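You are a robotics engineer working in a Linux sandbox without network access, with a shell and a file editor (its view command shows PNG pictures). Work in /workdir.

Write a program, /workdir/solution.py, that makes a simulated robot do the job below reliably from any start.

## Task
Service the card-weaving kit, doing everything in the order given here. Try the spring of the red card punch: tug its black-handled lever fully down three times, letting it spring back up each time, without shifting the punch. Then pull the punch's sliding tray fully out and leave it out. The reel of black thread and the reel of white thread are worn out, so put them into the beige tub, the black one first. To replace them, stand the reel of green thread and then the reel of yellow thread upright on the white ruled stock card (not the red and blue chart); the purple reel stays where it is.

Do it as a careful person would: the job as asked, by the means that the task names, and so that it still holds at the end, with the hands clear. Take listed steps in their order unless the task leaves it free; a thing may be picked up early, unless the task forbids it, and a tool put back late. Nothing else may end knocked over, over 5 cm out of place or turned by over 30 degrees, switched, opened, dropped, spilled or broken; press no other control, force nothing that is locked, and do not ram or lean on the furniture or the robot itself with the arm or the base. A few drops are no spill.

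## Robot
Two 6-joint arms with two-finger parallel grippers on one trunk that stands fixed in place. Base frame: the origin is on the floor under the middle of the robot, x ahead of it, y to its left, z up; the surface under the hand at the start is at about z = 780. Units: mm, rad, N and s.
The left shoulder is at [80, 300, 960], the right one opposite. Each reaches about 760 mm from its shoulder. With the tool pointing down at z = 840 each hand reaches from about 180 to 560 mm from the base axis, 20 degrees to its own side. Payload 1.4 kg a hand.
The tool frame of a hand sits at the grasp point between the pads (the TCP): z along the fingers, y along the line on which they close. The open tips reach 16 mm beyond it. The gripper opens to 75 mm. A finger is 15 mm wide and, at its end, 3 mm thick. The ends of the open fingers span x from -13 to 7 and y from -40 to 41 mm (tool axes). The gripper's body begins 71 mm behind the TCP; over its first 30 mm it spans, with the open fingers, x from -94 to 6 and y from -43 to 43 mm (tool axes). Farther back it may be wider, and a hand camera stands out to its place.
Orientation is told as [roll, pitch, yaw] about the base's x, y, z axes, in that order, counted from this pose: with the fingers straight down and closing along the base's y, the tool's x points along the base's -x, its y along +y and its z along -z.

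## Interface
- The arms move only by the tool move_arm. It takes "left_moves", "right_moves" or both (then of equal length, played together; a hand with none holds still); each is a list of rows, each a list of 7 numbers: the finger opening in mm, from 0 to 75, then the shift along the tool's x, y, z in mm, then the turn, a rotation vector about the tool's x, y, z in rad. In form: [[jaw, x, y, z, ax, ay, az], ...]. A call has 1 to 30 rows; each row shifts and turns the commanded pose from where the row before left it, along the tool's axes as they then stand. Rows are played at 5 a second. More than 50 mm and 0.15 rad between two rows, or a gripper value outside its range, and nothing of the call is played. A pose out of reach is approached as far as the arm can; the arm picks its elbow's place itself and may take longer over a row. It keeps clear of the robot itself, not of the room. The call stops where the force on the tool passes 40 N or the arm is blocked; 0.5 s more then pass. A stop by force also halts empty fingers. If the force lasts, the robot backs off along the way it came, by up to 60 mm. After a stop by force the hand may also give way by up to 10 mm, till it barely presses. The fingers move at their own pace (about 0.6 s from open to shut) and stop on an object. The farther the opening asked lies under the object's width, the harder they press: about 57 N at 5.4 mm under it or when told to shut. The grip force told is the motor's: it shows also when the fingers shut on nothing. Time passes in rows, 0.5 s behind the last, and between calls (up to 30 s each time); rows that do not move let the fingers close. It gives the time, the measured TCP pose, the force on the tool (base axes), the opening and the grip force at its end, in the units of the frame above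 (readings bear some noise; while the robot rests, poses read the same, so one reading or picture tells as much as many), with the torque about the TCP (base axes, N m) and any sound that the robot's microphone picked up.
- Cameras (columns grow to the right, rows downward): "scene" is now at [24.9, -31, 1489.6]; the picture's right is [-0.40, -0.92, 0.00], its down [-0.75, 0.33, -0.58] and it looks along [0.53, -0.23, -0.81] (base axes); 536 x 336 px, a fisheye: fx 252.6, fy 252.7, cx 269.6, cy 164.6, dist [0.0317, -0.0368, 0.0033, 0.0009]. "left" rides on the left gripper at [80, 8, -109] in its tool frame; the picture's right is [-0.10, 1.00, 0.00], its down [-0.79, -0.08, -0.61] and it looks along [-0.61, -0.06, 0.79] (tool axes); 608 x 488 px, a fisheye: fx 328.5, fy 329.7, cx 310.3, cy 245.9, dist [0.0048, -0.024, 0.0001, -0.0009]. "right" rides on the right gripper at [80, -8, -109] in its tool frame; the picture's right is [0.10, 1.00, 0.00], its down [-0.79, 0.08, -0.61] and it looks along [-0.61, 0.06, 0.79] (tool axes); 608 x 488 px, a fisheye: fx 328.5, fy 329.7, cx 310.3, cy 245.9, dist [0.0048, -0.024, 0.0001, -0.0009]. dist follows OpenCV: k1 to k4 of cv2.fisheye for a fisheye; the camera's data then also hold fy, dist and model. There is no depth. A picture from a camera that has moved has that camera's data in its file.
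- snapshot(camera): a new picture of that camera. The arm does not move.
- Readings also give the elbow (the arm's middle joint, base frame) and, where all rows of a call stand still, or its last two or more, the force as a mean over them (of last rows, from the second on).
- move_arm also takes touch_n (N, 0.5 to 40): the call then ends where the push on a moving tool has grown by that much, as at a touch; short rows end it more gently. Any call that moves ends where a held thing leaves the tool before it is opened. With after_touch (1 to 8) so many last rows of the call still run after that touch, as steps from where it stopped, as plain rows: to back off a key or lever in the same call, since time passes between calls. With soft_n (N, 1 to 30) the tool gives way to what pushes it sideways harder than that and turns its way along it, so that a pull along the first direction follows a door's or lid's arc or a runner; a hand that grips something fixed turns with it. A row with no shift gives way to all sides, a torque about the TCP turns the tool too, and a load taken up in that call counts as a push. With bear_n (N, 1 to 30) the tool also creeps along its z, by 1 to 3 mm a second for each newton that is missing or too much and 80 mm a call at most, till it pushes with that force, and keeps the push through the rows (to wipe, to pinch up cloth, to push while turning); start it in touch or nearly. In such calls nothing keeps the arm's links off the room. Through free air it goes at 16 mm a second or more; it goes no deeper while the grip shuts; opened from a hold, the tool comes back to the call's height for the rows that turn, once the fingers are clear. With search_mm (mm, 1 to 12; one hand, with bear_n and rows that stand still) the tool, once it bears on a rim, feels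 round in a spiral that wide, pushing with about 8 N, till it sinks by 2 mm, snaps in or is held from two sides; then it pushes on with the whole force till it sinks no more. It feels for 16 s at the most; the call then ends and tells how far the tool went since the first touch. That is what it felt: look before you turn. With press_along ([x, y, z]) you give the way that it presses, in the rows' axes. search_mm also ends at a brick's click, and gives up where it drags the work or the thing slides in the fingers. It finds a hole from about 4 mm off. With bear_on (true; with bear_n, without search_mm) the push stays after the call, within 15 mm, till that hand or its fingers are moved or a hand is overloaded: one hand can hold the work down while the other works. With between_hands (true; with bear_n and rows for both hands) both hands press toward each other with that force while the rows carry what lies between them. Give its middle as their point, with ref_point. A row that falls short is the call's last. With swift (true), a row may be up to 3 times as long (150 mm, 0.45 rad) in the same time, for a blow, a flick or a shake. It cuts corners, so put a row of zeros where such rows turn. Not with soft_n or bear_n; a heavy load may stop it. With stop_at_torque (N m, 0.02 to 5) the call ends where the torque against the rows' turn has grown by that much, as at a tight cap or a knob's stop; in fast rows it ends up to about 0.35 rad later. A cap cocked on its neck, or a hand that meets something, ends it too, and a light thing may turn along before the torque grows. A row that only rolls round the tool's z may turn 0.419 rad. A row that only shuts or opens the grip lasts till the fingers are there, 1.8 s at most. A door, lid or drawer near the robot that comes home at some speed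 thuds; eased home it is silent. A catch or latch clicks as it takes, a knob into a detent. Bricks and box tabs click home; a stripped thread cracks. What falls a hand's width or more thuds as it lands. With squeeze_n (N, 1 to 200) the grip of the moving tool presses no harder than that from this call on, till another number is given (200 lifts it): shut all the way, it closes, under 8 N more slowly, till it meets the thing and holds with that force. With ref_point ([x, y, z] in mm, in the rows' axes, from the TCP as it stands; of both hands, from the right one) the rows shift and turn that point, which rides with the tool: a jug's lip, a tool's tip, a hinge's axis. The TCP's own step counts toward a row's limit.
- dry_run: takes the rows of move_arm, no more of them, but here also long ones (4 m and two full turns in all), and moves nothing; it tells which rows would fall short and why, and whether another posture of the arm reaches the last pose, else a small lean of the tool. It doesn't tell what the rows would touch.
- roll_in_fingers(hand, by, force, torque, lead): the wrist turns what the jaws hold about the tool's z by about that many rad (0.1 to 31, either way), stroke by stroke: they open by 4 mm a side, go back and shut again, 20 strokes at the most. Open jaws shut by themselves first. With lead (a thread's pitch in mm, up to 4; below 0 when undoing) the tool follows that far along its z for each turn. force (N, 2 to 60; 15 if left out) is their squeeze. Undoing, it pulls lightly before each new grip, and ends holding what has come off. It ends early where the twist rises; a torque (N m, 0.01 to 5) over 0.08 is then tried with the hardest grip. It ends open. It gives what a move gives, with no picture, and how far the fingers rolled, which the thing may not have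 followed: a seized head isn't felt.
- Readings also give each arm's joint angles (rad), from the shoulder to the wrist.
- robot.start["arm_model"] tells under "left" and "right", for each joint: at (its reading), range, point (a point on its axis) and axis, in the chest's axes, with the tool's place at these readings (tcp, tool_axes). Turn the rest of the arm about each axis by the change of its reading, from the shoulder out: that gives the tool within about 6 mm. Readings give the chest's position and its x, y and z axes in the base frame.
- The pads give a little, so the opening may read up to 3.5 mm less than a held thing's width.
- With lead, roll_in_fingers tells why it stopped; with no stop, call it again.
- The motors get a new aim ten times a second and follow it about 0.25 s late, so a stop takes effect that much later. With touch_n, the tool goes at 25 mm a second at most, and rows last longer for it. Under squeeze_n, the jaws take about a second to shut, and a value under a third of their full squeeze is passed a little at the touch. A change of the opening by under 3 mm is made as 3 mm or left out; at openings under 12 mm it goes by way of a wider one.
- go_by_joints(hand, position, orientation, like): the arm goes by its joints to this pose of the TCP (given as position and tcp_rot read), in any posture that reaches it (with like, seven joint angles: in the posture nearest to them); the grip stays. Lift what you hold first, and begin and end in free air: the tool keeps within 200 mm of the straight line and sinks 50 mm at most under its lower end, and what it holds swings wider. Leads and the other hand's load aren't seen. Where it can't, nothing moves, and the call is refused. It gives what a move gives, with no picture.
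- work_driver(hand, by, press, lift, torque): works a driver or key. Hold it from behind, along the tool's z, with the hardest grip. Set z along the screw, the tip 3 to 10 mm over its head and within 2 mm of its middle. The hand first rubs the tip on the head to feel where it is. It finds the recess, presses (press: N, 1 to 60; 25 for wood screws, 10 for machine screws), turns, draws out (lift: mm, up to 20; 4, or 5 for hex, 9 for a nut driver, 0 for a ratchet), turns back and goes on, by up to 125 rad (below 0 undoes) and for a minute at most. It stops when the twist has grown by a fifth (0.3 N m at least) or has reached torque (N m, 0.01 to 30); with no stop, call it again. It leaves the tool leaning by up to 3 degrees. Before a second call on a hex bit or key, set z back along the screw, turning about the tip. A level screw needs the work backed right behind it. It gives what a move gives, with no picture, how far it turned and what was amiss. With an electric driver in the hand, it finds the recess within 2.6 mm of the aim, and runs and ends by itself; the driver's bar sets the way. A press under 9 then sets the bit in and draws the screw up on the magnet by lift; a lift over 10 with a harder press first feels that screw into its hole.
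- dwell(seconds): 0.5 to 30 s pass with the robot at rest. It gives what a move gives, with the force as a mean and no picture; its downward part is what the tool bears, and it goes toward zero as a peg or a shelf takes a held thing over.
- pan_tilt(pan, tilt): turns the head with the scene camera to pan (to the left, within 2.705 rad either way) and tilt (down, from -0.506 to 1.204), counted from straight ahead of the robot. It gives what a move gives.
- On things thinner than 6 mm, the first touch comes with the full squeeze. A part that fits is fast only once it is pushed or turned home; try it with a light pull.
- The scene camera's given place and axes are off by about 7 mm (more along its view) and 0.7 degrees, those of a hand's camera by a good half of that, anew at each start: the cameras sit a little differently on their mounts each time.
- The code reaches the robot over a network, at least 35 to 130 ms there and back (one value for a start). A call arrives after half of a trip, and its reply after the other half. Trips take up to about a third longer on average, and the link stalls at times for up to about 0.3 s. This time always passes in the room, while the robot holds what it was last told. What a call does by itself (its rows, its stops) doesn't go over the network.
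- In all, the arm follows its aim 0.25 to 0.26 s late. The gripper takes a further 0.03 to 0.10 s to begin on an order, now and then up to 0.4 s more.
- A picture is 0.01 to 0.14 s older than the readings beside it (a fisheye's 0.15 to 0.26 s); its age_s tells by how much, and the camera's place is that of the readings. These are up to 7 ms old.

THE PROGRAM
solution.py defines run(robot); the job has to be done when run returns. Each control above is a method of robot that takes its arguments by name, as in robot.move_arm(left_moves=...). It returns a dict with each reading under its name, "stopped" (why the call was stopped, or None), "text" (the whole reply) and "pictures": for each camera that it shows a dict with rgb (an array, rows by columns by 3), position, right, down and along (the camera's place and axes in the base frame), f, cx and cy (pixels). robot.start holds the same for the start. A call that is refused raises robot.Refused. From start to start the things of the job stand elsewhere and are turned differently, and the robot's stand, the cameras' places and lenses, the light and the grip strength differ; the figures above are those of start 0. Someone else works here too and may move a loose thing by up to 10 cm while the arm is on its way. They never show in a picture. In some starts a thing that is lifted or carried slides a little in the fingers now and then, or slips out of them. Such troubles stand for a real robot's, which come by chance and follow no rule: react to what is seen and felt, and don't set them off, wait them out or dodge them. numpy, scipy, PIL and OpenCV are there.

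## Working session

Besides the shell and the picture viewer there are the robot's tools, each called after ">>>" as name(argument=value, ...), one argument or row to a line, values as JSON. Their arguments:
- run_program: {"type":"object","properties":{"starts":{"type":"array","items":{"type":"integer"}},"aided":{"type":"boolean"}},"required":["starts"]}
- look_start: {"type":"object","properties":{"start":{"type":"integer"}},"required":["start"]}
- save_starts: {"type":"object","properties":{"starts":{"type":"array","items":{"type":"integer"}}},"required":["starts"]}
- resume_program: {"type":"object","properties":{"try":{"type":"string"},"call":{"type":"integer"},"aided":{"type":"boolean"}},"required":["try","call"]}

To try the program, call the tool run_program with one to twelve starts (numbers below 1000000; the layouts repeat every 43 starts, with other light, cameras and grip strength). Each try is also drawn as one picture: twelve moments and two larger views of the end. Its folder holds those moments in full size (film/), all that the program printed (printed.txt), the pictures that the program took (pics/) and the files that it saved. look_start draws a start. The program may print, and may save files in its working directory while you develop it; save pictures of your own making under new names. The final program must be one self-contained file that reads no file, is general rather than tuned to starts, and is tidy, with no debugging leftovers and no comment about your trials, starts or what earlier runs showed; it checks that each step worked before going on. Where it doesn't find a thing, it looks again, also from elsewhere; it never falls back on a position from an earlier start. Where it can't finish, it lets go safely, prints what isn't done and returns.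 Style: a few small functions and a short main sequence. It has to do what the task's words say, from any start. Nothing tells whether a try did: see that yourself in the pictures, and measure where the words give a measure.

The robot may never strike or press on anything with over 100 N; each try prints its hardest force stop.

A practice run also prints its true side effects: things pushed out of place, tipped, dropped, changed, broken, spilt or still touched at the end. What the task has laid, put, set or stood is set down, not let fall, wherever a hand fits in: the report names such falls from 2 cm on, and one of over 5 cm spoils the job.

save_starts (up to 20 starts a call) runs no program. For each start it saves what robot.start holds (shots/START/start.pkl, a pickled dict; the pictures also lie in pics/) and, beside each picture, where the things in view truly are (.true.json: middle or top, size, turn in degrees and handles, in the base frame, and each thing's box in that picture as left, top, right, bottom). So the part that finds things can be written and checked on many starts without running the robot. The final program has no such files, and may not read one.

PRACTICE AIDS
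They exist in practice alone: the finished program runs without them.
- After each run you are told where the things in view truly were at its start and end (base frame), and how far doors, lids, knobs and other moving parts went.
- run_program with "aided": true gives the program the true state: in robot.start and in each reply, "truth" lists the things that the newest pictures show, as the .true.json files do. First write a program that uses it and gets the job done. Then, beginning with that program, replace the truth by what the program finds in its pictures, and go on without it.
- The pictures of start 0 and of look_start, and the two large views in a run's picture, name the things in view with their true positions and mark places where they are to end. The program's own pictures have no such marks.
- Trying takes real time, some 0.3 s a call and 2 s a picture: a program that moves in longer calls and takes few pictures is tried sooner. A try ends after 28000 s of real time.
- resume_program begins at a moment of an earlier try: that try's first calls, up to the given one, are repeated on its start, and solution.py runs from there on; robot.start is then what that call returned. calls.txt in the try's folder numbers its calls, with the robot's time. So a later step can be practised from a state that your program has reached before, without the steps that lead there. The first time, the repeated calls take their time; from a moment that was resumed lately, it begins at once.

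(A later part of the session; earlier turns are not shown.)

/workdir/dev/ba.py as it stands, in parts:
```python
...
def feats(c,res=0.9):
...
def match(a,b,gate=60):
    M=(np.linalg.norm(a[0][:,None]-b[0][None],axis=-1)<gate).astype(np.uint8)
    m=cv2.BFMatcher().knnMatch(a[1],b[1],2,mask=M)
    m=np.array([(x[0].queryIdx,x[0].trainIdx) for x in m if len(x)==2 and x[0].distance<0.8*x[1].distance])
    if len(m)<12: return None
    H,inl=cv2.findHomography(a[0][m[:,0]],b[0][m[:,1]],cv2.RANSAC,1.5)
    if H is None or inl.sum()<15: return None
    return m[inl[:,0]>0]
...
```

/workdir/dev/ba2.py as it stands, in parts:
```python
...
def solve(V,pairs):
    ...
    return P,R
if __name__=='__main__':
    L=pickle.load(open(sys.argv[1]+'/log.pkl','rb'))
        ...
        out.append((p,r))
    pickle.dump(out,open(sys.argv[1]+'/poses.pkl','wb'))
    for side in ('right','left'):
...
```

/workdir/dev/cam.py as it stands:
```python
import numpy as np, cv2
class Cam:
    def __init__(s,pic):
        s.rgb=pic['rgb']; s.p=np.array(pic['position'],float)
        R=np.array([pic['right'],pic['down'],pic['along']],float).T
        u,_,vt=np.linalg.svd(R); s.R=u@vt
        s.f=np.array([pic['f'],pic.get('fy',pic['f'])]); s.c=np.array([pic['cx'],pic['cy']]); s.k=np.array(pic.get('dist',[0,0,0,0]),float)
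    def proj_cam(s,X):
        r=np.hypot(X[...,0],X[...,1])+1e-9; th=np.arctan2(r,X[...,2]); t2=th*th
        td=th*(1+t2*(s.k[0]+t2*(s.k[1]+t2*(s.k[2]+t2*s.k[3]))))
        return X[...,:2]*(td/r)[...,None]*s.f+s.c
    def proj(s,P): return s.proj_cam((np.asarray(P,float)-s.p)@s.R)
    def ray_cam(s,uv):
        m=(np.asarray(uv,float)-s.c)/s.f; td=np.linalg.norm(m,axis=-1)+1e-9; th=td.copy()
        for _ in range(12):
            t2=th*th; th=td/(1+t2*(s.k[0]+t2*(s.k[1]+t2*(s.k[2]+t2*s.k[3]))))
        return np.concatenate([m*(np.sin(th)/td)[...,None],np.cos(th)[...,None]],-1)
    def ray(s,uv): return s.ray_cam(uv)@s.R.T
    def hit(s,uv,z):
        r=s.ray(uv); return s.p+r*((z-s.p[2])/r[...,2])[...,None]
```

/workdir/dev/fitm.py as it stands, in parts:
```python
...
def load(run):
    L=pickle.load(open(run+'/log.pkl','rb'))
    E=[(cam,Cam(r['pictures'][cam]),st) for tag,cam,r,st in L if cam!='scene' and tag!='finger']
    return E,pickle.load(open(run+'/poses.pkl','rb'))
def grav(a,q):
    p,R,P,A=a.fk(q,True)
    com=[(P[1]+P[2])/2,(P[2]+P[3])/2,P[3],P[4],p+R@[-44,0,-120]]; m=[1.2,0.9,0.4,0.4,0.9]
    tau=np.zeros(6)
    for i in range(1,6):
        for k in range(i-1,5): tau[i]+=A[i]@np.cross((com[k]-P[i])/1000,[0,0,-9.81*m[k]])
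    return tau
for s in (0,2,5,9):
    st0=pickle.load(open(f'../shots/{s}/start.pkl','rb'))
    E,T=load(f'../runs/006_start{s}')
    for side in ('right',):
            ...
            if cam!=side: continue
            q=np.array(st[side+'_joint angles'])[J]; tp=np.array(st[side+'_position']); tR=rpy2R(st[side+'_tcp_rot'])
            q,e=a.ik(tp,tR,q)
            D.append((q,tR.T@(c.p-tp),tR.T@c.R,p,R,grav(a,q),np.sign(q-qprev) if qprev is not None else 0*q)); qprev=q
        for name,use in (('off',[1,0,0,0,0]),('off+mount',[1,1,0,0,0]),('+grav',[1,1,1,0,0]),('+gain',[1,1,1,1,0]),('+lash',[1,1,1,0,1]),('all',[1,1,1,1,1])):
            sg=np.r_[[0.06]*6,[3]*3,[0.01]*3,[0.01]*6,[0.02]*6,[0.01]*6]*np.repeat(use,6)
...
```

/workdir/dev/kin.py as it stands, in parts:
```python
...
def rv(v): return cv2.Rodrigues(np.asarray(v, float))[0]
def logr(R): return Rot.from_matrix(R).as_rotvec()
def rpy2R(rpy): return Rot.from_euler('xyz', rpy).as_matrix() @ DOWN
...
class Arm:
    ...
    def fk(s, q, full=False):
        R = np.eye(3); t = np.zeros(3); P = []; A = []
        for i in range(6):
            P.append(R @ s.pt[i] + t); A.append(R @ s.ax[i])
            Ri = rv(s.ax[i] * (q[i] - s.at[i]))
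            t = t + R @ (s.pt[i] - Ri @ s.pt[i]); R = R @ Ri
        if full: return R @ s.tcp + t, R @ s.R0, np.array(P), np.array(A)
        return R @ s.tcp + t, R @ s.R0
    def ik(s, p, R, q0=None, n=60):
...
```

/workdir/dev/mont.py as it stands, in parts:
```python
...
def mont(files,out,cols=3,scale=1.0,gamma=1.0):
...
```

```bash
cd /workdir/dev; cat > fitm2.py <<'EOF'
exec(open('fitm.py').read().split('for s in (0,2')[0])
for s in (0,2,5,9):
    st0=pickle.load(open(f'../shots/{s}/start.pkl','rb'))
    E,T=load(f'../runs/006_start{s}')
    pairs=pickle.load(open(f'../runs/006_start{s}/pairs.pkl','rb'))
    cnt=[sum(len(p[2]) for p in pairs if i in p[:2]) for i in range(len(E))]
    for side in ('right',):
        a=Arm(st0,side); D=[]; qprev=None
        for (cam,c,st),(p,R),n in zip(E,T,cnt):
            if cam!=side: continue
            q=np.array(st[side+'_joint angles'])[J]; tp=np.array(st[side+'_position']); tR=rpy2R(st[side+'_tcp_rot'])
            q,e=a.ik(tp,tR,q)
            if n>1500: D.append((q,tR.T@(c.p-tp),tR.T@c.R,p,R,grav(a,q),np.sign(q-qprev) if qprev is not None else 0*q))
            qprev=q
        for name,use in (('off+mount',[1,1,0,0,0,0]),('+base',[1,1,0,0,0,1]),('+base+grav',[1,1,1,0,0,1]),('+base+gain',[1,1,0,1,0,1]),('+base+grav+lash',[1,1,1,0,1,1]),('all',[1,1,1,1,1,1])):
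            sg=np.r_[[0.06]*6,[3]*3,[0.01]*3,[0.01]*6,[0.02]*6,[0.01]*6,[20]*3,[0.02]*3]*np.repeat(use,6)
            def f(x,raw=False):
                x_=x*sg;o=[]
                for q,mp,mR,p,R,tau,dr in D:
                    tp,tR=a.fk(q+x_[:6]+x_[12:18]*tau+x_[18:24]*(q-a.at)+x_[24:30]*dr)
                    B=rv(x_[33:]); tp=B@(tp-a.pt[0])+a.pt[0]+x_[30:33]; tR=B@tR
                    cp=tp+tR@(mp+x_[6:9]); cR=tR@rv(x_[9:12])@mR
                    w=logr(cR@R.T); o.append(np.r_[cp-p+np.cross(w,tp-cp),w])
                o=np.array(o)
                if raw: return o
                return np.r_[(o/np.r_[[.7]*3,[0.002]*3]).ravel(),x]
            r=least_squares(f,np.zeros(36),loss='soft_l1'); o=f(r.x,True); x=r.x*sg
            print(s,len(D),name,'rms',o[:,:3].std(0),np.degrees(o[:,3:].std(0)))
            if name in('+base','+base+grav+lash'): print('    off',np.degrees(x[:6]),'mount',x[6:9],np.degrees(x[9:12]),'base',x[30:33],np.degrees(x[33:]),*(('grav',np.degrees(x[13:18]),'lash',np.degrees(x[24:30])) if name!='+base' else ()))
EOF
python3 fitm2.py
```

```text
0 25 off+mount rms [2.19 3.11 2.84] [0.14 0.12 0.14]
0 25 +base rms [0.91 0.63 0.73] [0.09 0.11 0.13]
    off [-0.12  0.21  0.16 -2.97 -0.77  1.57] mount [-0.5   1.63 -5.68] [-0.28 -0.05 -0.08] base [-10.81  -2.41  -0.26] [ 0.09 -0.31 -0.01]
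0 25 +base+grav rms [0.89 0.6  0.65] [0.08 0.05 0.13]
0 25 +base+gain rms [0.84 0.63 0.75] [0.07 0.05 0.1 ]
0 25 +base+grav+lash rms [0.87 0.53 0.63] [0.06 0.05 0.07]
    off [-0.11 -0.28 -0.52 -2.93 -0.71  1.54] mount [-0.8   1.65 -4.17] [-0.29 -0.14 -0.08] base [-11.11  -2.38   0.37] [ 0.15 -0.33 -0.01] grav [0.05 0.12 0.2  0.76 0.  ] lash [-0.08 -0.03  0.01  0.02 -0.06 -0.05]
0 25 all rms [0.84 0.52 0.63] [0.05 0.05 0.07]
2 25 off+mount rms [2.39 3.07 4.88] [0.22 0.81 0.15]
2 25 +base rms [2.09 0.7  4.92] [0.18 0.83 0.14]
    off [ 0.16  0.21  0.21 -3.1   0.56 -2.73] mount [ 3.31  1.9  -5.08] [ 0.27 -0.08 -0.18] base [-10.98   1.92  -0.86] [-0.01 -0.38  0.02]
2 25 +base+grav rms [2.04 0.66 5.04] [0.17 0.85 0.14]
2 25 +base+gain rms [2.15 0.65 5.16] [0.16 0.87 0.11]
2 25 +base+grav+lash rms [2.15 0.52 5.08] [0.17 0.85 0.07]
    off [ 0.16 -0.02 -0.72 -3.    0.6  -2.77] mount [ 2.99  1.95 -4.11] [ 0.27 -0.17 -0.19] base [-11.62   2.01  -0.65] [ 0.05 -0.39  0.02] grav [0.03 0.13 0.13 0.52 0.  ] lash [-0.09  0.01  0.02  0.01 -0.05 -0.04]
2 25 all rms [2.17 0.51 4.91] [0.16 0.85 0.07]
5 23 off+mount rms [3.29 3.99 4.74] [0.16 0.37 0.15]
5 23 +base rms [1.26 1.01 1.79] [0.18 0.36 0.15]
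    off [ 0.7   0.23 -1.08 -2.52  1.54 -4.4 ] mount [ 5.18 -0.21 -7.94] [ 0.18  0.34 -0.08] base [-14.19   1.8   -4.02] [ 0.08 -0.02  0.08]
5 23 +base+grav rms [1.3  0.86 1.59] [0.17 0.34 0.16]
5 23 +base+gain rms [1.3  0.81 1.53] [0.16 0.34 0.09]
5 23 +base+grav+lash rms [1.28 0.59 1.45] [0.14 0.33 0.04]
    off [ 0.71 -0.34 -0.58 -2.55  1.65 -4.46] mount [ 4.54 -0.19 -6.46] [ 0.15  0.23 -0.08] base [-14.79   1.98  -3.64] [ 0.2  -0.06  0.08] grav [ 0.06 -0.09  0.33  0.54 -0.  ] lash [-0.13 -0.02  0.04  0.02 -0.07 -0.04]
5 23 all rms [1.27 0.59 1.45] [0.15 0.33 0.04]
9 25 off+mount rms [1.77 2.65 1.19] [0.22 0.14 0.14]
9 25 +base rms [0.53 0.79 0.72] [0.1  0.11 0.15]
    off [ 0.94  0.34 -0.7   2.63  3.52 -2.11] mount [-2.58 -2.93  0.36] [-0.19  0.18  0.13] base [ 8.05  5.05 -9.9 ] [-0.1  -0.63  0.1 ]
9 25 +base+grav rms [0.51 0.65 0.46] [0.1  0.06 0.15]
9 25 +base+gain rms [0.52 0.63 0.41] [0.08 0.07 0.11]
9 25 +base+grav+lash rms [0.45 0.35 0.46] [0.06 0.06 0.05]
    off [ 0.98 -0.13 -0.55  2.76  3.63 -2.12] mount [-3.29 -2.95  1.37] [-0.2   0.09  0.12] base [  7.61   5.2  -10.5 ] [-0.   -0.68  0.1 ] grav [ 0.05 -0.05  0.27  0.52 -0.  ] lash [-0.13 -0.    0.04 -0.   -0.07 -0.05]
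9 25 all rms [0.43 0.35 0.44] [0.06 0.06 0.04]
```

```bash
cd /workdir/dev; cat > fing.py <<'EOF'
from ba import *; from mont import mont
# FK vs reading
st0=pickle.load(open('../shots/0/start.pkl','rb')); a=Arm(st0,'right')
L=pickle.load(open('../runs/006_start0/log.pkl','rb'))
D=np.array([np.r_[a.fk(np.array(st['right_joint angles'])[J])[0]-st['right_position'],np.degrees(logr(a.fk(np.array(st['right_joint angles'])[J])[1]@rpy2R(st['right_tcp_rot']).T))] for t,c,r,st in L if c=='right'])
print(D.mean(0),D.std(0))
for s in (0,1,2,3,5,9):
    d=pickle.load(open(f'../shots/{s}/start.pkl','rb'))
    for side in ('left','right'):
        c=Cam(d['pictures'][side]);R=rpy2R(d[side+'_tcp_rot']);print(s,side,R.T@(c.p-d[side+'_position']),R.T@c.R[:,2],c.f,c.c,c.k*100,c.rgb.shape)
ims=[]
for s in (0,9):
    L=pickle.load(open(f'../runs/006_start{s}/log.pkl','rb'))
    m=np.mean([r['pictures'][c]['rgb'] for t,c,r,st in L if c=='right' and t==''],0)
    f=[r['pictures'][c]['rgb'] for t,c,r,st in L if t=='finger']
    ims+=[m.astype(np.uint8)[160:420,80:520,::-1],f[0][160:420,80:520,::-1]]
ims+=[f[2][160:420,80:520,::-1],f[4][160:420,80:520,::-1]]
mont(ims,'../tmp/a.png',2,2,0.6)
EOF
python3 fing.py
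```

```text
[-0.13  0.03  0.14  0.01 -0.01 -0.01] [0.24 0.29 0.23 0.04 0.06 0.06]
0 left [  79.2     7.5  -108.71] [-0.61 -0.06  0.79] [328.5 329.7] [310.3 245.9] [ 0.48 -2.4   0.01 -0.09] (488, 608, 3)
0 right [  79.94   -7.75 -110.2 ] [-0.61  0.06  0.79] [328.5 329.7] [310.3 245.9] [ 0.48 -2.4   0.01 -0.09] (488, 608, 3)
1 left [  79.94    7.31 -108.51] [-0.61 -0.06  0.79] [328.5 329.7] [310.3 245.9] [ 0.48 -2.4   0.01 -0.09] (488, 608, 3)
1 right [  79.97   -7.83 -110.42] [-0.61  0.06  0.79] [328.5 329.7] [310.3 245.9] [ 0.48 -2.4   0.01 -0.09] (488, 608, 3)
2 left [  79.85    7.06 -108.11] [-0.61 -0.06  0.79] [328.5 329.7] [310.3 245.9] [ 0.48 -2.4   0.01 -0.09] (488, 608, 3)
2 right [  80.17   -8.1  -110.81] [-0.61  0.06  0.79] [328.5 329.7] [310.3 245.9] [ 0.48 -2.4   0.01 -0.09] (488, 608, 3)
3 left [  80.49    7.36 -108.35] [-0.61 -0.06  0.79] [328.5 329.7] [310.3 245.9] [ 0.48 -2.4   0.01 -0.09] (488, 608, 3)
3 right [  80.19   -7.65 -110.73] [-0.61  0.06  0.79] [328.5 329.7] [310.3 245.9] [ 0.48 -2.4   0.01 -0.09] (488, 608, 3)
5 left [  80.06    7.02 -108.77] [-0.61 -0.06  0.79] [328.5 329.7] [310.3 245.9] [ 0.48 -2.4   0.01 -0.09] (488, 608, 3)
5 right [  80.08   -7.92 -110.29] [-0.61  0.06  0.79] [328.5 329.7] [310.3 245.9] [ 0.48 -2.4   0.01 -0.09] (488, 608, 3)
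9 left [  80.4     8.16 -108.75] [-0.61 -0.06  0.79] [328.5 329.7] [310.3 245.9] [ 0.48 -2.4   0.01 -0.09] (488, 608, 3)
9 right [  80.15   -7.77 -110.42] [-0.61  0.06  0.79] [328.5 329.7] [310.3 245.9] [ 0.48 -2.4   0.01 -0.09] (488, 608, 3)
```

View /workdir/tmp/a.png

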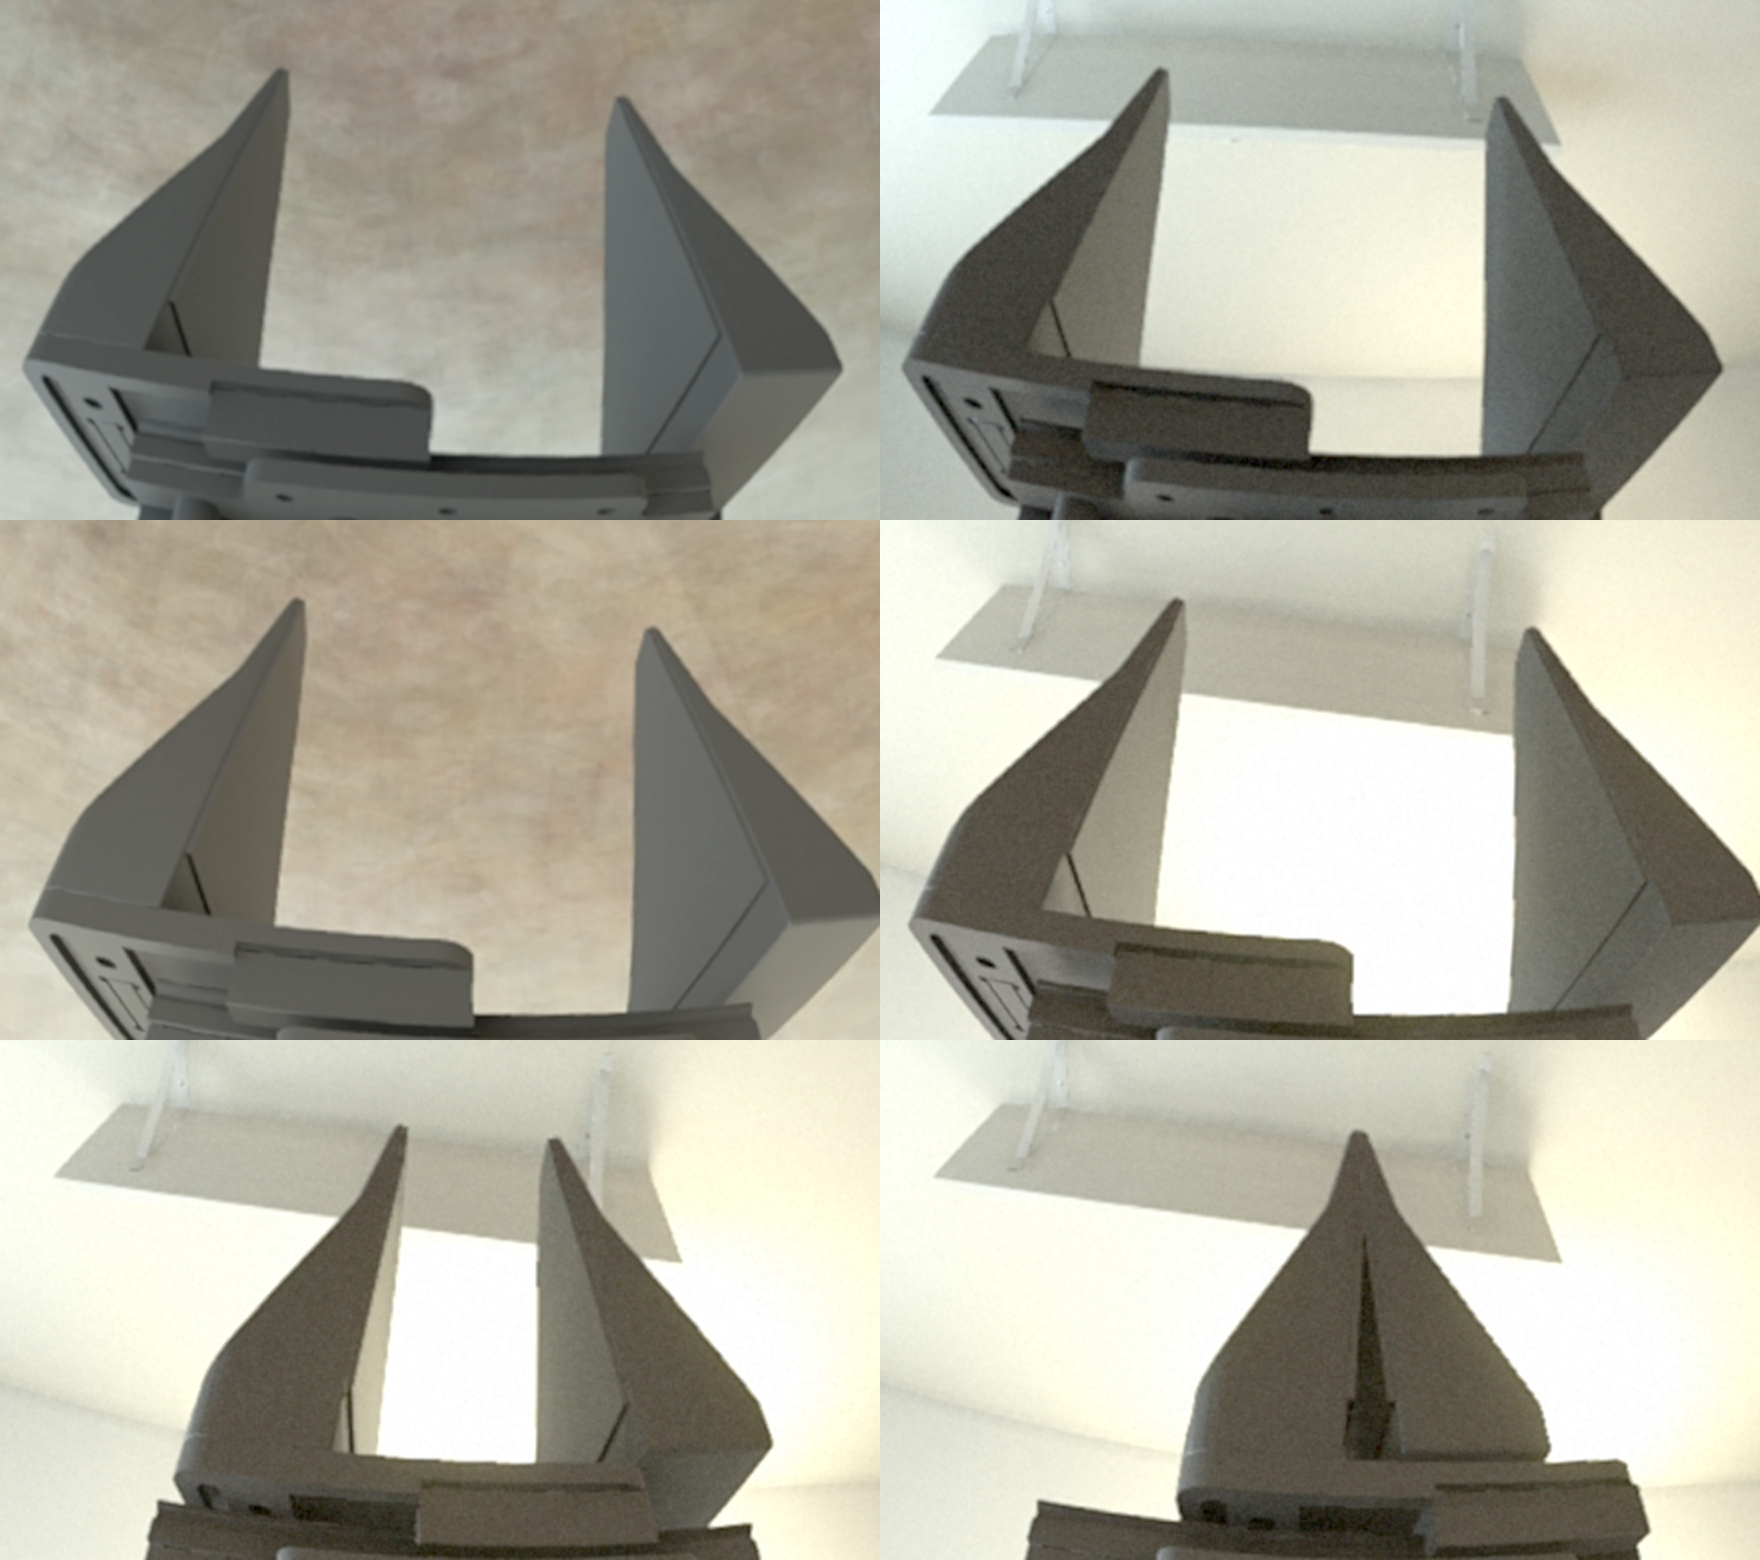

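```bash
cd /workdir/dev; cat > fing2.py <<'EOF'
from ba import *; from mont import mont
L=pickle.load(open('../runs/006_start9/log.pkl','rb'))
f=[(Cam(r['pictures'][c]),st) for t,c,r,st in L if t=='finger']
c,st=f[0]; R=rpy2R(st['right_tcp_rot']); c.p=R.T@(c.p-st['right_position']); c.R=R.T@c.R
off={75:(880,520),30:(0,1040),0:(880,1040)}
def px(j,u,v): return np.array([(u-off[j][0]+.5)/2-.5+80,(v-off[j][1]+.5)/2-.5+160])
def tri(sgn,obs):
    A=np.zeros((3,3));b=np.zeros(3)
    for j,uv in obs.items():
        r=c.ray(px(j,*uv)); o=c.p-[0,sgn*j/2,0]; M=np.eye(3)-np.outer(r,r); A+=M;b+=M@o
    return np.linalg.solve(A,b)
for n,s,o in [('tip+',1,{75:(1532,628),30:(554,1138),0:(1363,1131)}),('tip-',-1,{75:(1179,598),30:(402,1125),0:(1355,1131)}),
 ('far+',1,{75:(1515,662),30:(540,1185)}),('crease',1,{75:(1672,920),30:(648,1452),0:(1398,1452)}),('outer',1,{30:(772,1442),0:(1550,1452)}),
 ('shoulder',1,{75:(1752,875),30:(762,1405),0:(1540,1408)}),('knee',1,{75:(1577,700),30:(603,1210),0:(1400,1215)}),
 ('outer-',-1,{75:(908,915),30:(175,1472),0:(1176,1495)}),('sh-',-1,{75:(962,808),30:(218,1350),0:(1205,1375)}),('knee-',-1,{75:(1127,675),30:(360,1197),0:(1332,1200)})]:
    print(n,tri(s,o))
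# far edge of the inner face
for v in (640,662,700,750,800,850,900,950,1000):
    im=f[0][0].rgb.mean(2); vv=int((v-520)/2+160); row=im[vv,380:420]; k=np.argmin(np.diff(row)); w=-np.diff(row)[k-1:k+2]; u=380+k+.5+(w[2]-w[0])/w.sum()
    r=c.ray([u,vv]); print(v,c.p+r*(37.5+tri(1,{75:(1532,628),30:(554,1138),0:(1363,1131)})[1]-1-c.p[1])/r[1])
EOF
python3 fing2.py
```

```text
tip+ [8.57 3.42 9.59]
tip- [ 8.29  1.51 10.  ]
far+ [-2.83  2.46 10.29]
crease [ 12.53   5.42 -68.37]
outer [ 12.66  24.14 -68.37]
shoulder [ 10.02  25.85 -59.69]
knee [ 2.45 11.46 -7.99]
outer- [  8.01 -20.85 -73.35]
sh- [  8.41 -19.76 -54.26]
knee- [  7.7   -3.45 -15.58]
640 [ 3.99 39.92 11.25]
662 [-2.16 39.92 11.35]
700 [-7.87 39.92  4.49]
750 [-15.35  39.92  -4.1 ]
800 [-22.13  39.92 -13.07]
850 [-27.73  39.92 -22.75]
900 [-33.9   39.92 -31.73]
950 [-40.31  39.92 -40.58]
1000 [-46.91  39.92 -49.53]
```

```bash
cd /workdir/dev; cat > meas.py <<'EOF'
from ba2 import *; from mont import mont
import copy,os
def posed(run):
    L=pickle.load(open(run+'/log.pkl','rb'))
    V=[Cam(r['pictures'][cam]) for tag,cam,r,st in L if cam!='scene' and tag!='finger']
    for c,(p,R) in zip(V,pickle.load(open(run+'/poses.pkl','rb'))): c.p,c.R=p,R
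    return V
if not os.path.exists('close.pkl'):
    V=posed('../runs/006_start0'); F=[feats(c) for c in V]
    L=pickle.load(open('../runs/005_start0/log.pkl','rb')); out=[]
    for i in (6,7,8,9,10,11,12,13,15,17,18,19):
        c=Cam(L[i][2]['pictures'][L[i][1]]); f=feats(c); X=[];r=[]
        for g in F[::2]:
            m=match(f,g,80)
            if m is not None: X+=list(g[0][m[:,1]]); r+=list(f[2][m[:,0]])
        if len(X)<40: print(i,'few'); continue
        X=np.c_[np.array(X),np.full(len(X),780)];r=np.array(r)
        def e(x):
            Y=(X-c.p-x[:3])@(rv(x[3:]/200)@c.R); return ((Y/np.linalg.norm(Y,axis=1)[:,None]-r)*330).ravel()
        s=least_squares(e,np.zeros(6),loss='soft_l1'); s=least_squares(e,s.x,loss='cauchy'); print(i,len(X),np.median(abs(s.fun)),s.x)
        c.p=c.p+s.x[:3];c.R=rv(s.x[3:]/200)@c.R; out.append((i,c))
    pickle.dump(out,open('close.pkl','wb'))
C=dict(pickle.load(open('close.pkl','rb')))
def plane(c,o,u,v,nu,nv,res,grid=10,lab=(0,0)):
    a,b=np.meshgrid(np.arange(nu/res)*res,np.arange(nv/res)*res)
    uv=c.proj(np.array(o)+a[...,None]*np.array(u)+b[...,None]*np.array(v)).astype(np.float32)
    im=cv2.remap(c.rgb,uv[...,0],uv[...,1],cv2.INTER_CUBIC)[:,:,::-1].copy(); im=(255*(im/255)**0.6).astype(np.uint8)
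    ou,ov=np.dot(o,np.abs(u)),np.dot(o,np.abs(v))
    for k in range(0,nu,grid):
        for l in range(0,nv,grid): cv2.circle(im,(int(k/res),int(l/res)),1,(0,255,255),-1)
    for k in range(0,nu,2*grid): cv2.putText(im,str(int(ou+k*sum(u))),(int(k/res),10),0,.35,(0,255,0))
    for l in range(2*grid,nv,2*grid): cv2.putText(im,str(int(ov+l*sum(v))),(0,int(l/res)),0,.35,(0,255,0))
    return im
if __name__=='__main__':
    print(C.keys())
    k=[i for i in (8,7,9) if i in C]
    ims=[plane(C[k[0]],(470,115,900),(1,0,0),(0,0,-1),320,130,1/3),plane(C[k[-1]],(470,80,900),(1,0,0),(0,0,-1),320,130,1/3),
      plane(C[k[0]],(580,70,1010),(1,0,0),(0,0,-1),200,130,1/3),plane(C[11],(601,130,860),(0,-1,0),(0,0,-1),140,90,1/4)]
    ims[3]=np.hstack([ims[3],plane(C[11],(630,130,860),(0,-1,0),(0,0,-1),100,90,1/4)])
    ims+=[plane(C[6],(470,130,790),(1,0,0),(0,-1,0),320,130,1/3),plane(C[6],(470,130,840),(1,0,0),(0,-1,0),320,130,1/3)]
    mont(ims,'../tmp/a.png',2)
EOF
python3 meas.py
```

```text
6 1980 0.14453519396025932 [-2.18  0.53  1.68 -1.   -2.98 -3.56]
7 424 0.1706809874519416 [-4.88 -0.38  2.03 -1.41 -3.47 -1.47]
8 221 0.19660537140673173 [-3.67  4.64  3.84 -1.36 -3.94 -0.76]
9 521 0.24788685696570778 [-4.59  1.53  0.78 -2.39 -2.7  -0.24]
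10 1503 0.18067666528523596 [-0.78  1.61  1.18  0.4  -2.29 -3.55]
11 1169 0.18891230309055818 [ 0.05  3.21  1.99  2.63  0.65 -4.24]
12 590 0.21330865814232824 [-4.75  0.96  1.12  2.5   1.23 -3.84]
13 450 0.16911468226776194 [ 0.25  0.55  0.73  3.46  0.7  -2.7 ]
15 1373 0.16032919022146097 [-8.7   0.89  4.05  7.21 -6.15 -3.72]
17 1477 0.22942795563808183 [-7.33  3.85  2.5   8.18 -8.32 -2.73]
18 537 0.2349455387415078 [ -5.81   2.72   1.02   4.85 -10.37  -3.09]
19 530 0.2834247557969047 [ -6.27   1.1    2.58   4.9  -10.27  -3.59]
dict_keys([6, 7, 8, 9, 10, 11, 12, 13, 15, 17, 18, 19])
```

View /workdir/tmp/a.png

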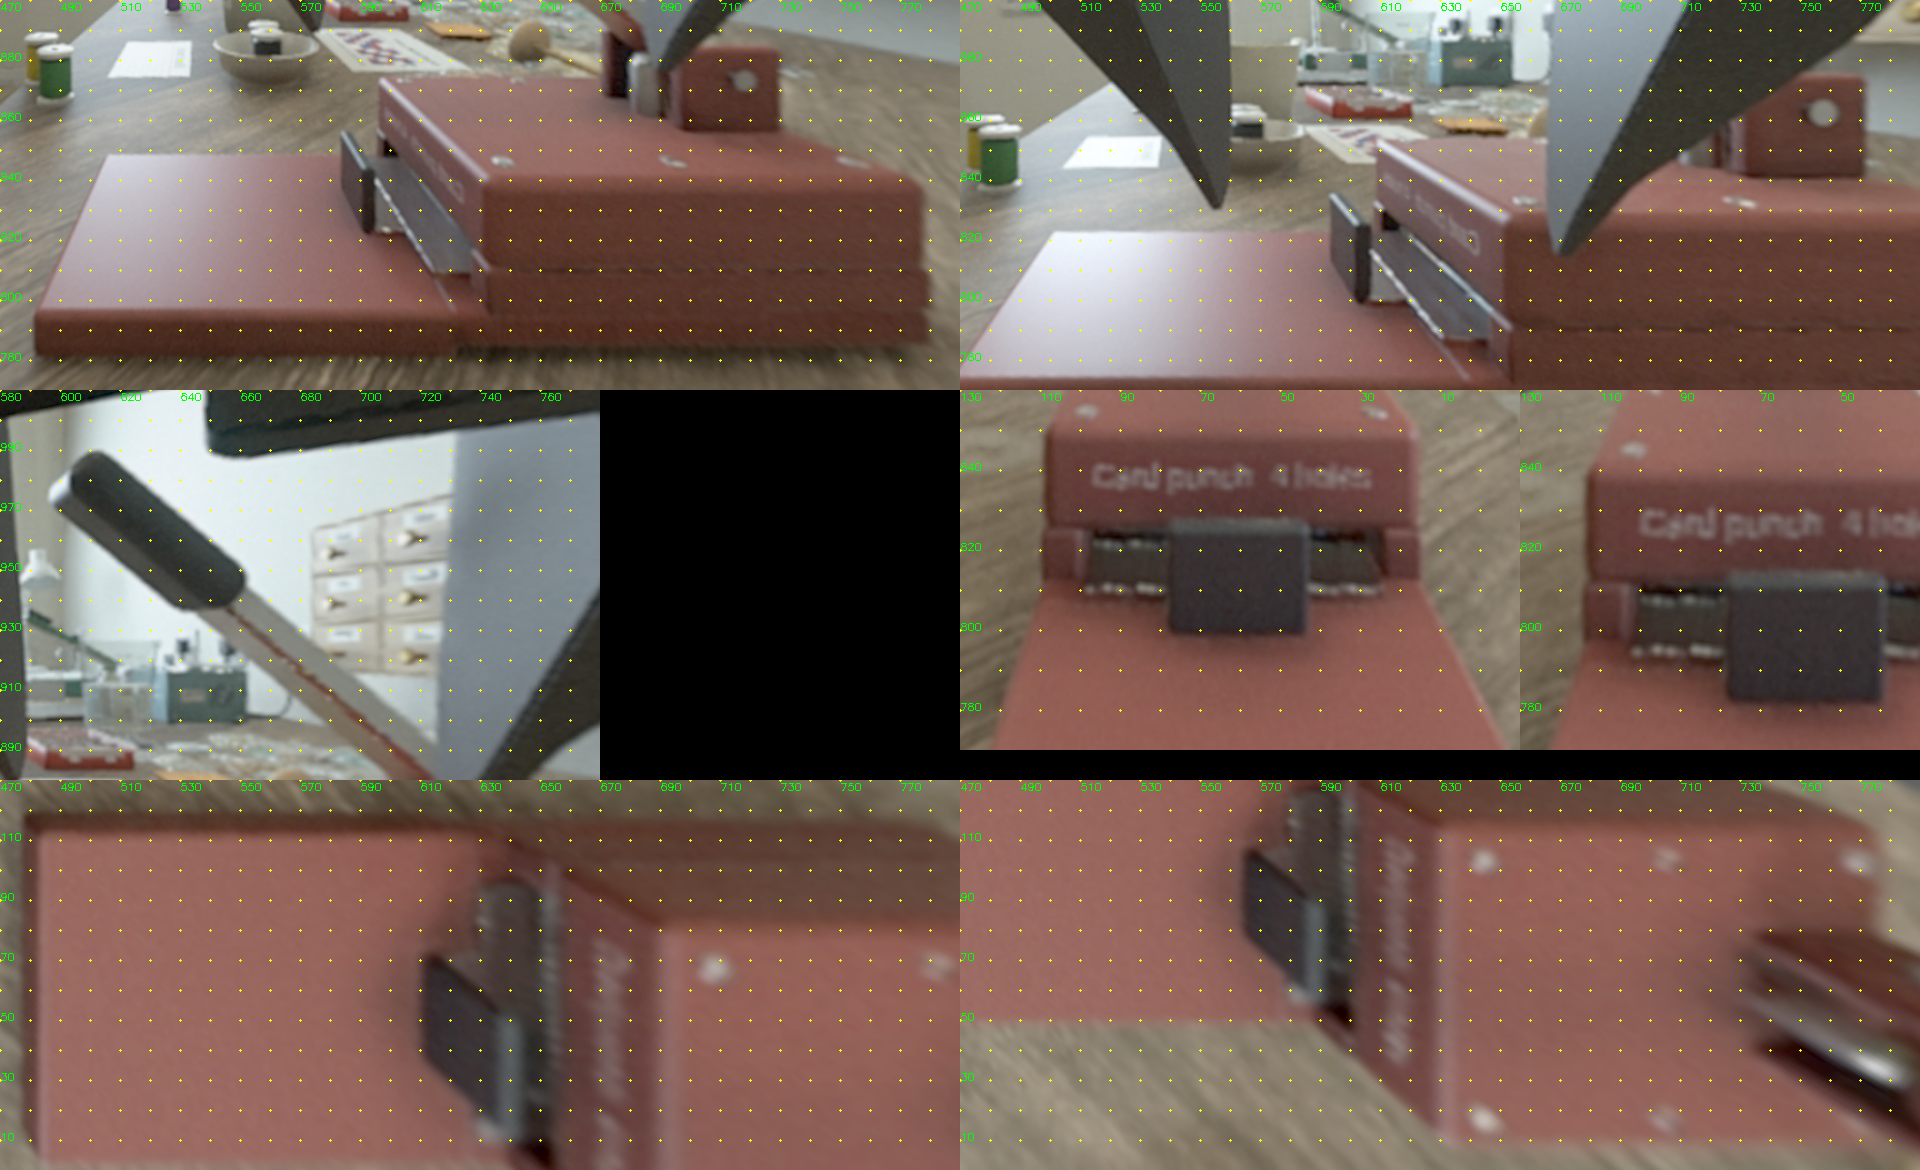

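```bash
cd /workdir/dev; cat > meas2.py <<'EOF'
from meas import *
def side(c,ctr,w,top,res):
    d=np.array(ctr)-c.p[:2]; d/=np.linalg.norm(d); u=np.array([d[1],-d[0],0])
    a,b=np.meshgrid(np.arange(-w,w,res),np.arange(top,765,-res))
    uv=c.proj(np.r_[ctr,0]+a[...,None]*u+b[...,None]*np.array([0,0,1])).astype(np.float32)
    im=cv2.remap(c.rgb,uv[...,0],uv[...,1],cv2.INTER_CUBIC)[:,:,::-1].copy()
    for k in range(-w,w,10):
        cv2.putText(im,str(k),(int((k+w)/res),10),0,.35,(0,255,0))
        for l in range(top,765,-10): cv2.circle(im,(int((k+w)/res),int((top-l)/res)),1,(0,0,255),-1); cv2.putText(im,str(l),(0,int((top-l)/res)),0,.35,(0,255,0))
    return im
V=posed('../runs/006_start0')
def best(p,k=0): return sorted([c for c in V if c.ray_cam(c.proj(p))[2]>0.8 and c.proj(p)[1]<230],key=lambda c:np.linalg.norm(c.p-p))[k]
ims=[side(C[12],(590,-170),60,860,.25),side(C[9],(414,-112),60,860,.25),side(best([414,-112,800]),(414,-112),60,860,.25),side(C[17],(590,-170),60,860,.25),
 side(C[6],(609,-359),80,910,.34),side(C[19],(609,-359),80,910,.34),plane(C[18],(530,-280,875),(1,0,0),(0,-1,0),160,150,1/3),plane(C[18],(530,-280,785),(1,0,0),(0,-1,0),160,150,1/3)]
mont(ims,'../tmp/a.png',4)
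EOF
python3 meas2.py
```

```text
(no output)
```

View /workdir/tmp/a.png

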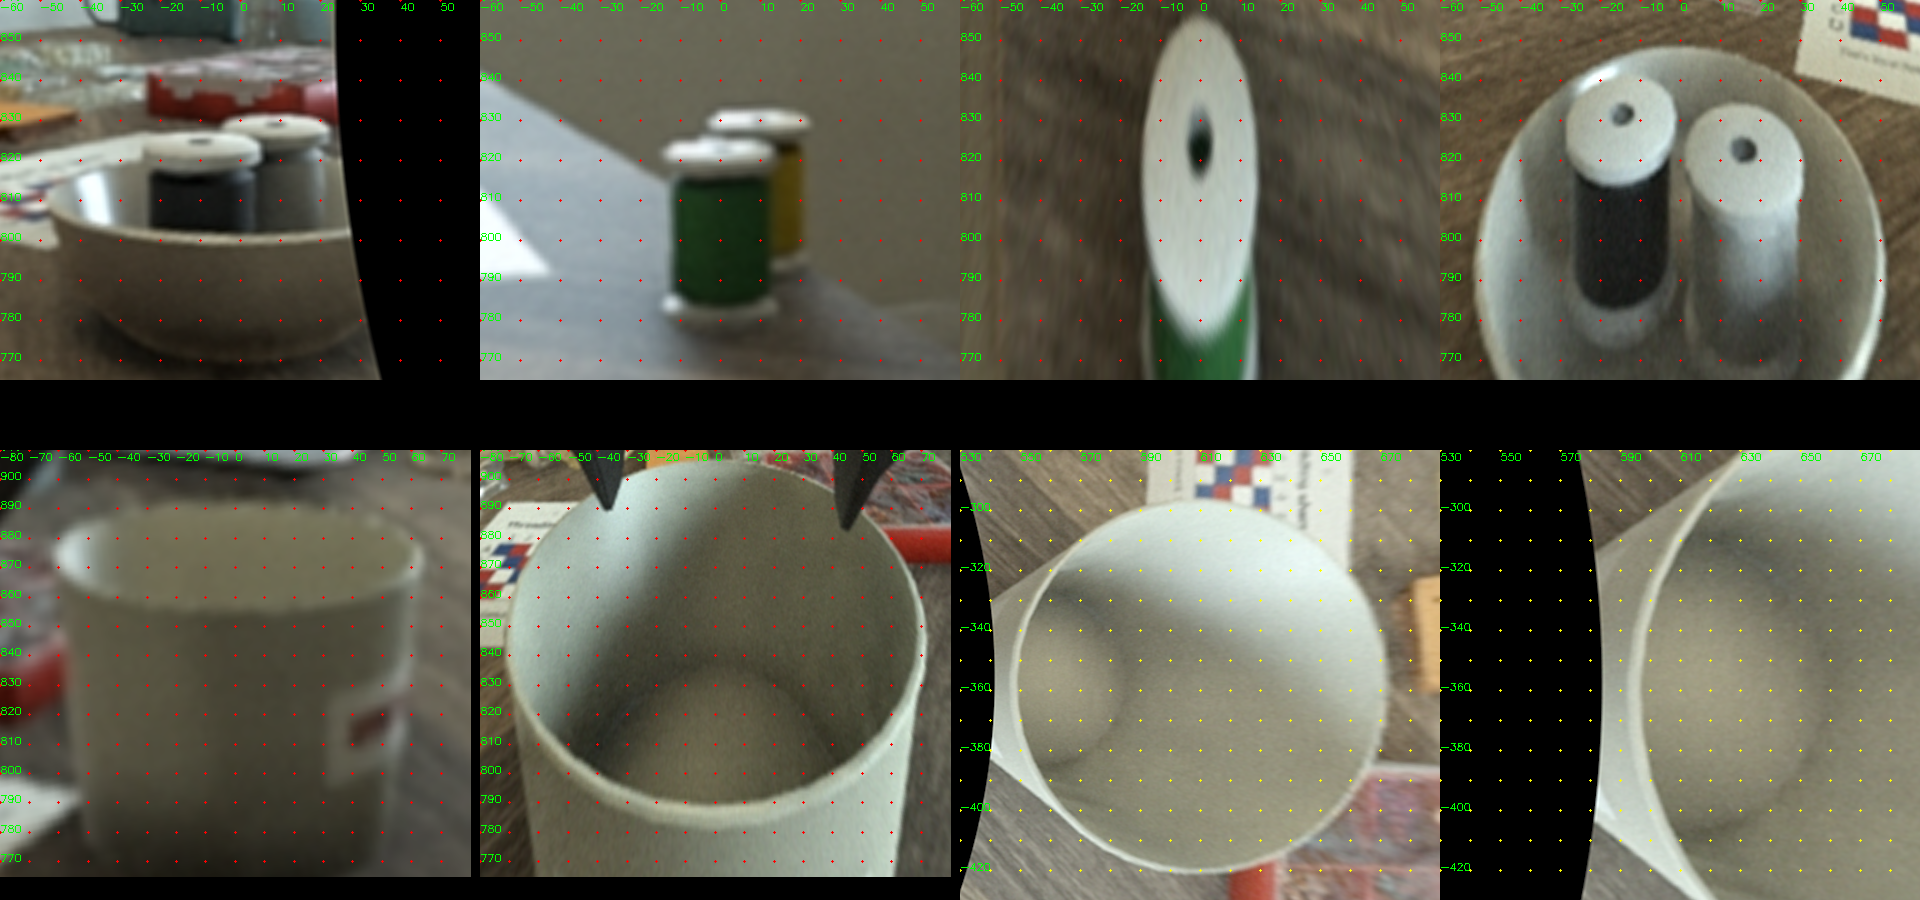

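```bash
cd /workdir/dev; cat > feas.py <<'EOF'
import numpy as np,pickle,itertools,time
from scipy.spatial.transform import Rotation as Rot
np.set_printoptions(precision=1,suppress=True,linewidth=170)
d=np.radians
def turn(v):
    v=np.asarray(v,float); return Rot.from_rotvec(v.reshape(-1,3)).as_matrix().reshape(v.shape[:-1]+(3,3))
st=pickle.load(open('../shots/0/start.pkl','rb'))
class A:
    def __init__(s,side):
        m=st['arm_model'][side];J=[0,1,3,4,5,6]
        s.at=np.array(m['at'])[J];s.rng=np.array(m['range'])[J];s.pt=np.array(m['point'])[J]+[0,0,960];s.ax=np.array(m['axis'])[J];s.tcp=np.array(m['tcp'])+[0,0,960];s.R=np.array(m['tool_axes']).T
    def fk(s,q):
        R=np.eye(3)[None];t=np.zeros((1,3));P=[];Ax=[]
        for i in range(6):
            P.append(np.broadcast_to(R@s.pt[i]+t,(len(q),3)));Ax.append(np.broadcast_to(R@s.ax[i],(len(q),3)))
            R=R@turn(s.ax[i]*(q[:,i:i+1]-s.at[i]));t=P[-1]-R@s.pt[i]
        return R@s.tcp+t,R@s.R,np.stack(P,1),np.stack(Ax,1)
    def ik(s,p,R):
        q=np.tile(s.at,(len(p),1));lo=s.rng[:,0]+.05;hi=s.rng[:,1]-.05;lo[2]=0.2
        for _ in range(30):
            p1,R1,P,Ax=s.fk(q);e=np.c_[p-p1,200*Rot.from_matrix(R@R1.transpose(0,2,1)).as_rotvec()]
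            Jt=np.concatenate([np.cross(Ax,p1[:,None]-P),200*Ax],2)
            dq=np.linalg.solve(Jt@Jt.transpose(0,2,1)+30*np.eye(6),Jt@e[...,None])[...,0]
            q=np.clip(q+dq*np.minimum(1,.4/np.abs(dq).max(1,keepdims=True)),lo,hi)
        return q,np.linalg.norm(e,axis=1)<1
def hand(jaw):
    z=np.arange(16,-72,-4.);far=np.interp(-z,[-16,2,44,55,71],[-5,-21,-50,-62,-94]);th=np.interp(-z,[-16,10,55],[2.5,7,23])
    P=[]
    for s in (-1,1):
        for f in np.linspace(0,1,5):
            for t in (0,1): P.append(np.c_[6+(far-6)*f,s*(jaw/2+t*th),z,0*z])
    P.append([(x,y,z,0) for x in np.linspace(-94,6,9) for y in np.linspace(-45,45,9) for z in(-71,-101)])
    P.append([(x,0,-112,6) for x in range(-10,80,10)]+[(84,0,-114,18)]+[(-44,0,z,32) for z in (-110,-150,-190,-230)])
    return np.vstack(P)
def seg(r,z,a,b):
    a=np.array(a,float);b=np.array(b,float);P=np.stack([r,z],-1)-a;t=np.clip(P@(b-a)/((b-a)@(b-a)),0,1);return np.linalg.norm(P-t[...,None]*(b-a),axis=-1)
def cyl(P,c,z0):
    a=np.hypot(P[...,0]-c[0],P[...,1]-c[1])-14;b=np.abs(P[...,2]-z0-21.5)-21.5
    return np.hypot(np.maximum(a,0),np.maximum(b,0))+np.minimum(np.maximum(a,b),0)
def orient(yaw,tilt,lean):
    return Rot.from_euler('XYZ',np.c_[0*yaw,0*yaw,yaw]).as_matrix()@Rot.from_euler('xy',np.c_[lean,0*tilt]).as_matrix()@Rot.from_euler('y',-tilt[:,None]).as_matrix()@np.diag([-1,1,-1.])
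if __name__=='__main__':
  arms={'right':A('right'),'left':A('left')}
  G=np.array(list(itertools.product(range(-120,121,10),range(-10,66,5),range(-40,41,5))),float)
  R=orient(*d(G).T)
  for dish in [(540,-120),(590,-170),(590,30),(640,-70),(640,-120),(640,-170),(690,-120),(690,-170)]:
    for side,a in arms.items():
        c=np.array(dish)+[0,16];w=np.array(dish)-[0,16]
        p=np.r_[c,827-10]-R@[-2,0,5]
        q,ok=a.ik(p,R); i=np.where(ok)[0]
        if not len(i): continue
        H=hand(40); P=p[i,None]+np.einsum('nij,kj->nki',R[i],H[:,:3])
        g=np.minimum.reduce([(cyl(P,w,784)-H[:,3]).min(1),(seg(np.hypot(P[...,0]-dish[0],P[...,1]-dish[1]),P[...,2],(32,782),(47,813))-1.5-H[:,3]).min(1),(P[...,2]-780-H[:,3]).min(1)-5])
        o=[]
        for L in range(0,41,5):
            k=np.where(np.abs(G[i,2])==L)[0]
            if len(k): b=k[g[k].argmax()]; o.append('%d:%.0f(y%d t%d)'%(L,g[b],G[i[b],0],G[i[b],1]))
        print(dish,side,' '.join(o))
EOF
python3 feas.py
```

```text
(540, -120) right 0:10(y90 t15) 5:10(y90 t20) 10:9(y-80 t30) 15:10(y100 t20) 20:9(y100 t25) 25:9(y100 t30) 30:8(y100 t35) 35:6(y110 t25) 40:5(y110 t25)
(540, -120) left 0:7(y-90 t50) 5:9(y-80 t40) 10:8(y-80 t35) 15:8(y-70 t35) 20:7(y-70 t30) 25:6(y-70 t25) 30:5(y-70 t20) 35:3(y-80 t15) 40:1(y-90 t5)
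(590, -170) right 0:9(y90 t35) 5:10(y90 t20) 10:9(y-80 t30) 15:10(y100 t20) 20:9(y100 t25) 25:9(y100 t30) 30:8(y100 t35) 35:6(y110 t25) 40:5(y110 t25)
(590, -170) left 0:3(y-60 t55) 5:6(y-70 t55) 10:4(y-70 t55) 15:3(y-60 t50) 20:2(y-60 t50) 25:2(y-60 t45) 30:0(y-60 t45) 35:-0(y-50 t55) 40:-0(y-70 t40)
(590, 30) right 0:2(y80 t50) 5:7(y90 t50) 10:8(y90 t45) 15:8(y90 t35) 20:9(y100 t25) 25:9(y100 t30) 30:8(y100 t35) 35:6(y110 t25) 40:5(y110 t25)
(590, 30) left 0:8(y-80 t35) 5:9(y-80 t35) 10:9(y-80 t30) 15:9(y-80 t20) 20:9(y-80 t15) 25:8(y-80 t10) 30:7(y-90 t-5) 35:5(y-80 t0) 40:3(y-80 t0)
(640, -70) right 0:-1(y80 t60) 5:2(y80 t50) 10:5(y80 t40) 15:8(y90 t40) 20:8(y90 t35) 25:9(y100 t30) 30:8(y100 t35) 35:6(y110 t25) 40:5(y110 t25)
(640, -70) left 0:3(y-60 t55) 5:6(y-70 t55) 10:5(y-70 t50) 15:5(y-70 t45) 20:4(y-60 t40) 25:3(y-60 t40) 30:3(y-60 t35) 35:1(y-80 t25) 40:0(y-90 t15)
(640, -120) right 0:-1(y70 t45) 5:4(y80 t45) 10:6(y80 t35) 15:9(y90 t30) 20:9(y100 t25) 25:9(y100 t30) 30:8(y100 t35) 35:6(y110 t25) 40:5(y110 t25)
(640, -120) left 0:-0(y-50 t55) 5:-0(y-50 t55) 10:3(y-60 t55) 15:2(y-60 t55) 20:2(y-60 t50) 25:0(y-60 t50) 30:0(y-60 t45) 35:-0(y-50 t55) 40:-0(y-70 t40)
(640, -170) right 0:-0(y-50 t55) 5:4(y80 t45) 10:7(y80 t30) 15:9(y90 t30) 20:9(y100 t25) 25:9(y100 t30) 30:8(y100 t35) 35:6(y110 t25) 40:5(y110 t25)
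(640, -170) left 0:-14(y-50 t65) 5:-14(y-50 t65) 10:-13(y-60 t65) 15:-13(y-60 t65) 20:-7(y-20 t60) 25:-1(y-50 t60) 30:-0(y-50 t60) 35:-1(y-60 t55) 40:-0(y-80 t55)
(690, -120) right 0:-5(y60 t55) 5:-3(y70 t60) 10:-1(y60 t45) 15:1(y70 t45) 20:5(y80 t45) 25:6(y80 t40) 30:8(y100 t30) 35:6(y110 t25) 40:5(y110 t25)
(690, -120) left 25:-11(y-50 t65) 30:-10(y-60 t65) 35:-1(y-60 t60) 40:-1(y-60 t60)
(690, -170) right 0:-4(y-40 t60) 5:-3(y70 t60) 10:0(y70 t50) 15:3(y70 t40) 20:6(y80 t40) 25:8(y90 t40) 30:8(y100 t35) 35:6(y110 t25) 40:5(y110 t25)
```

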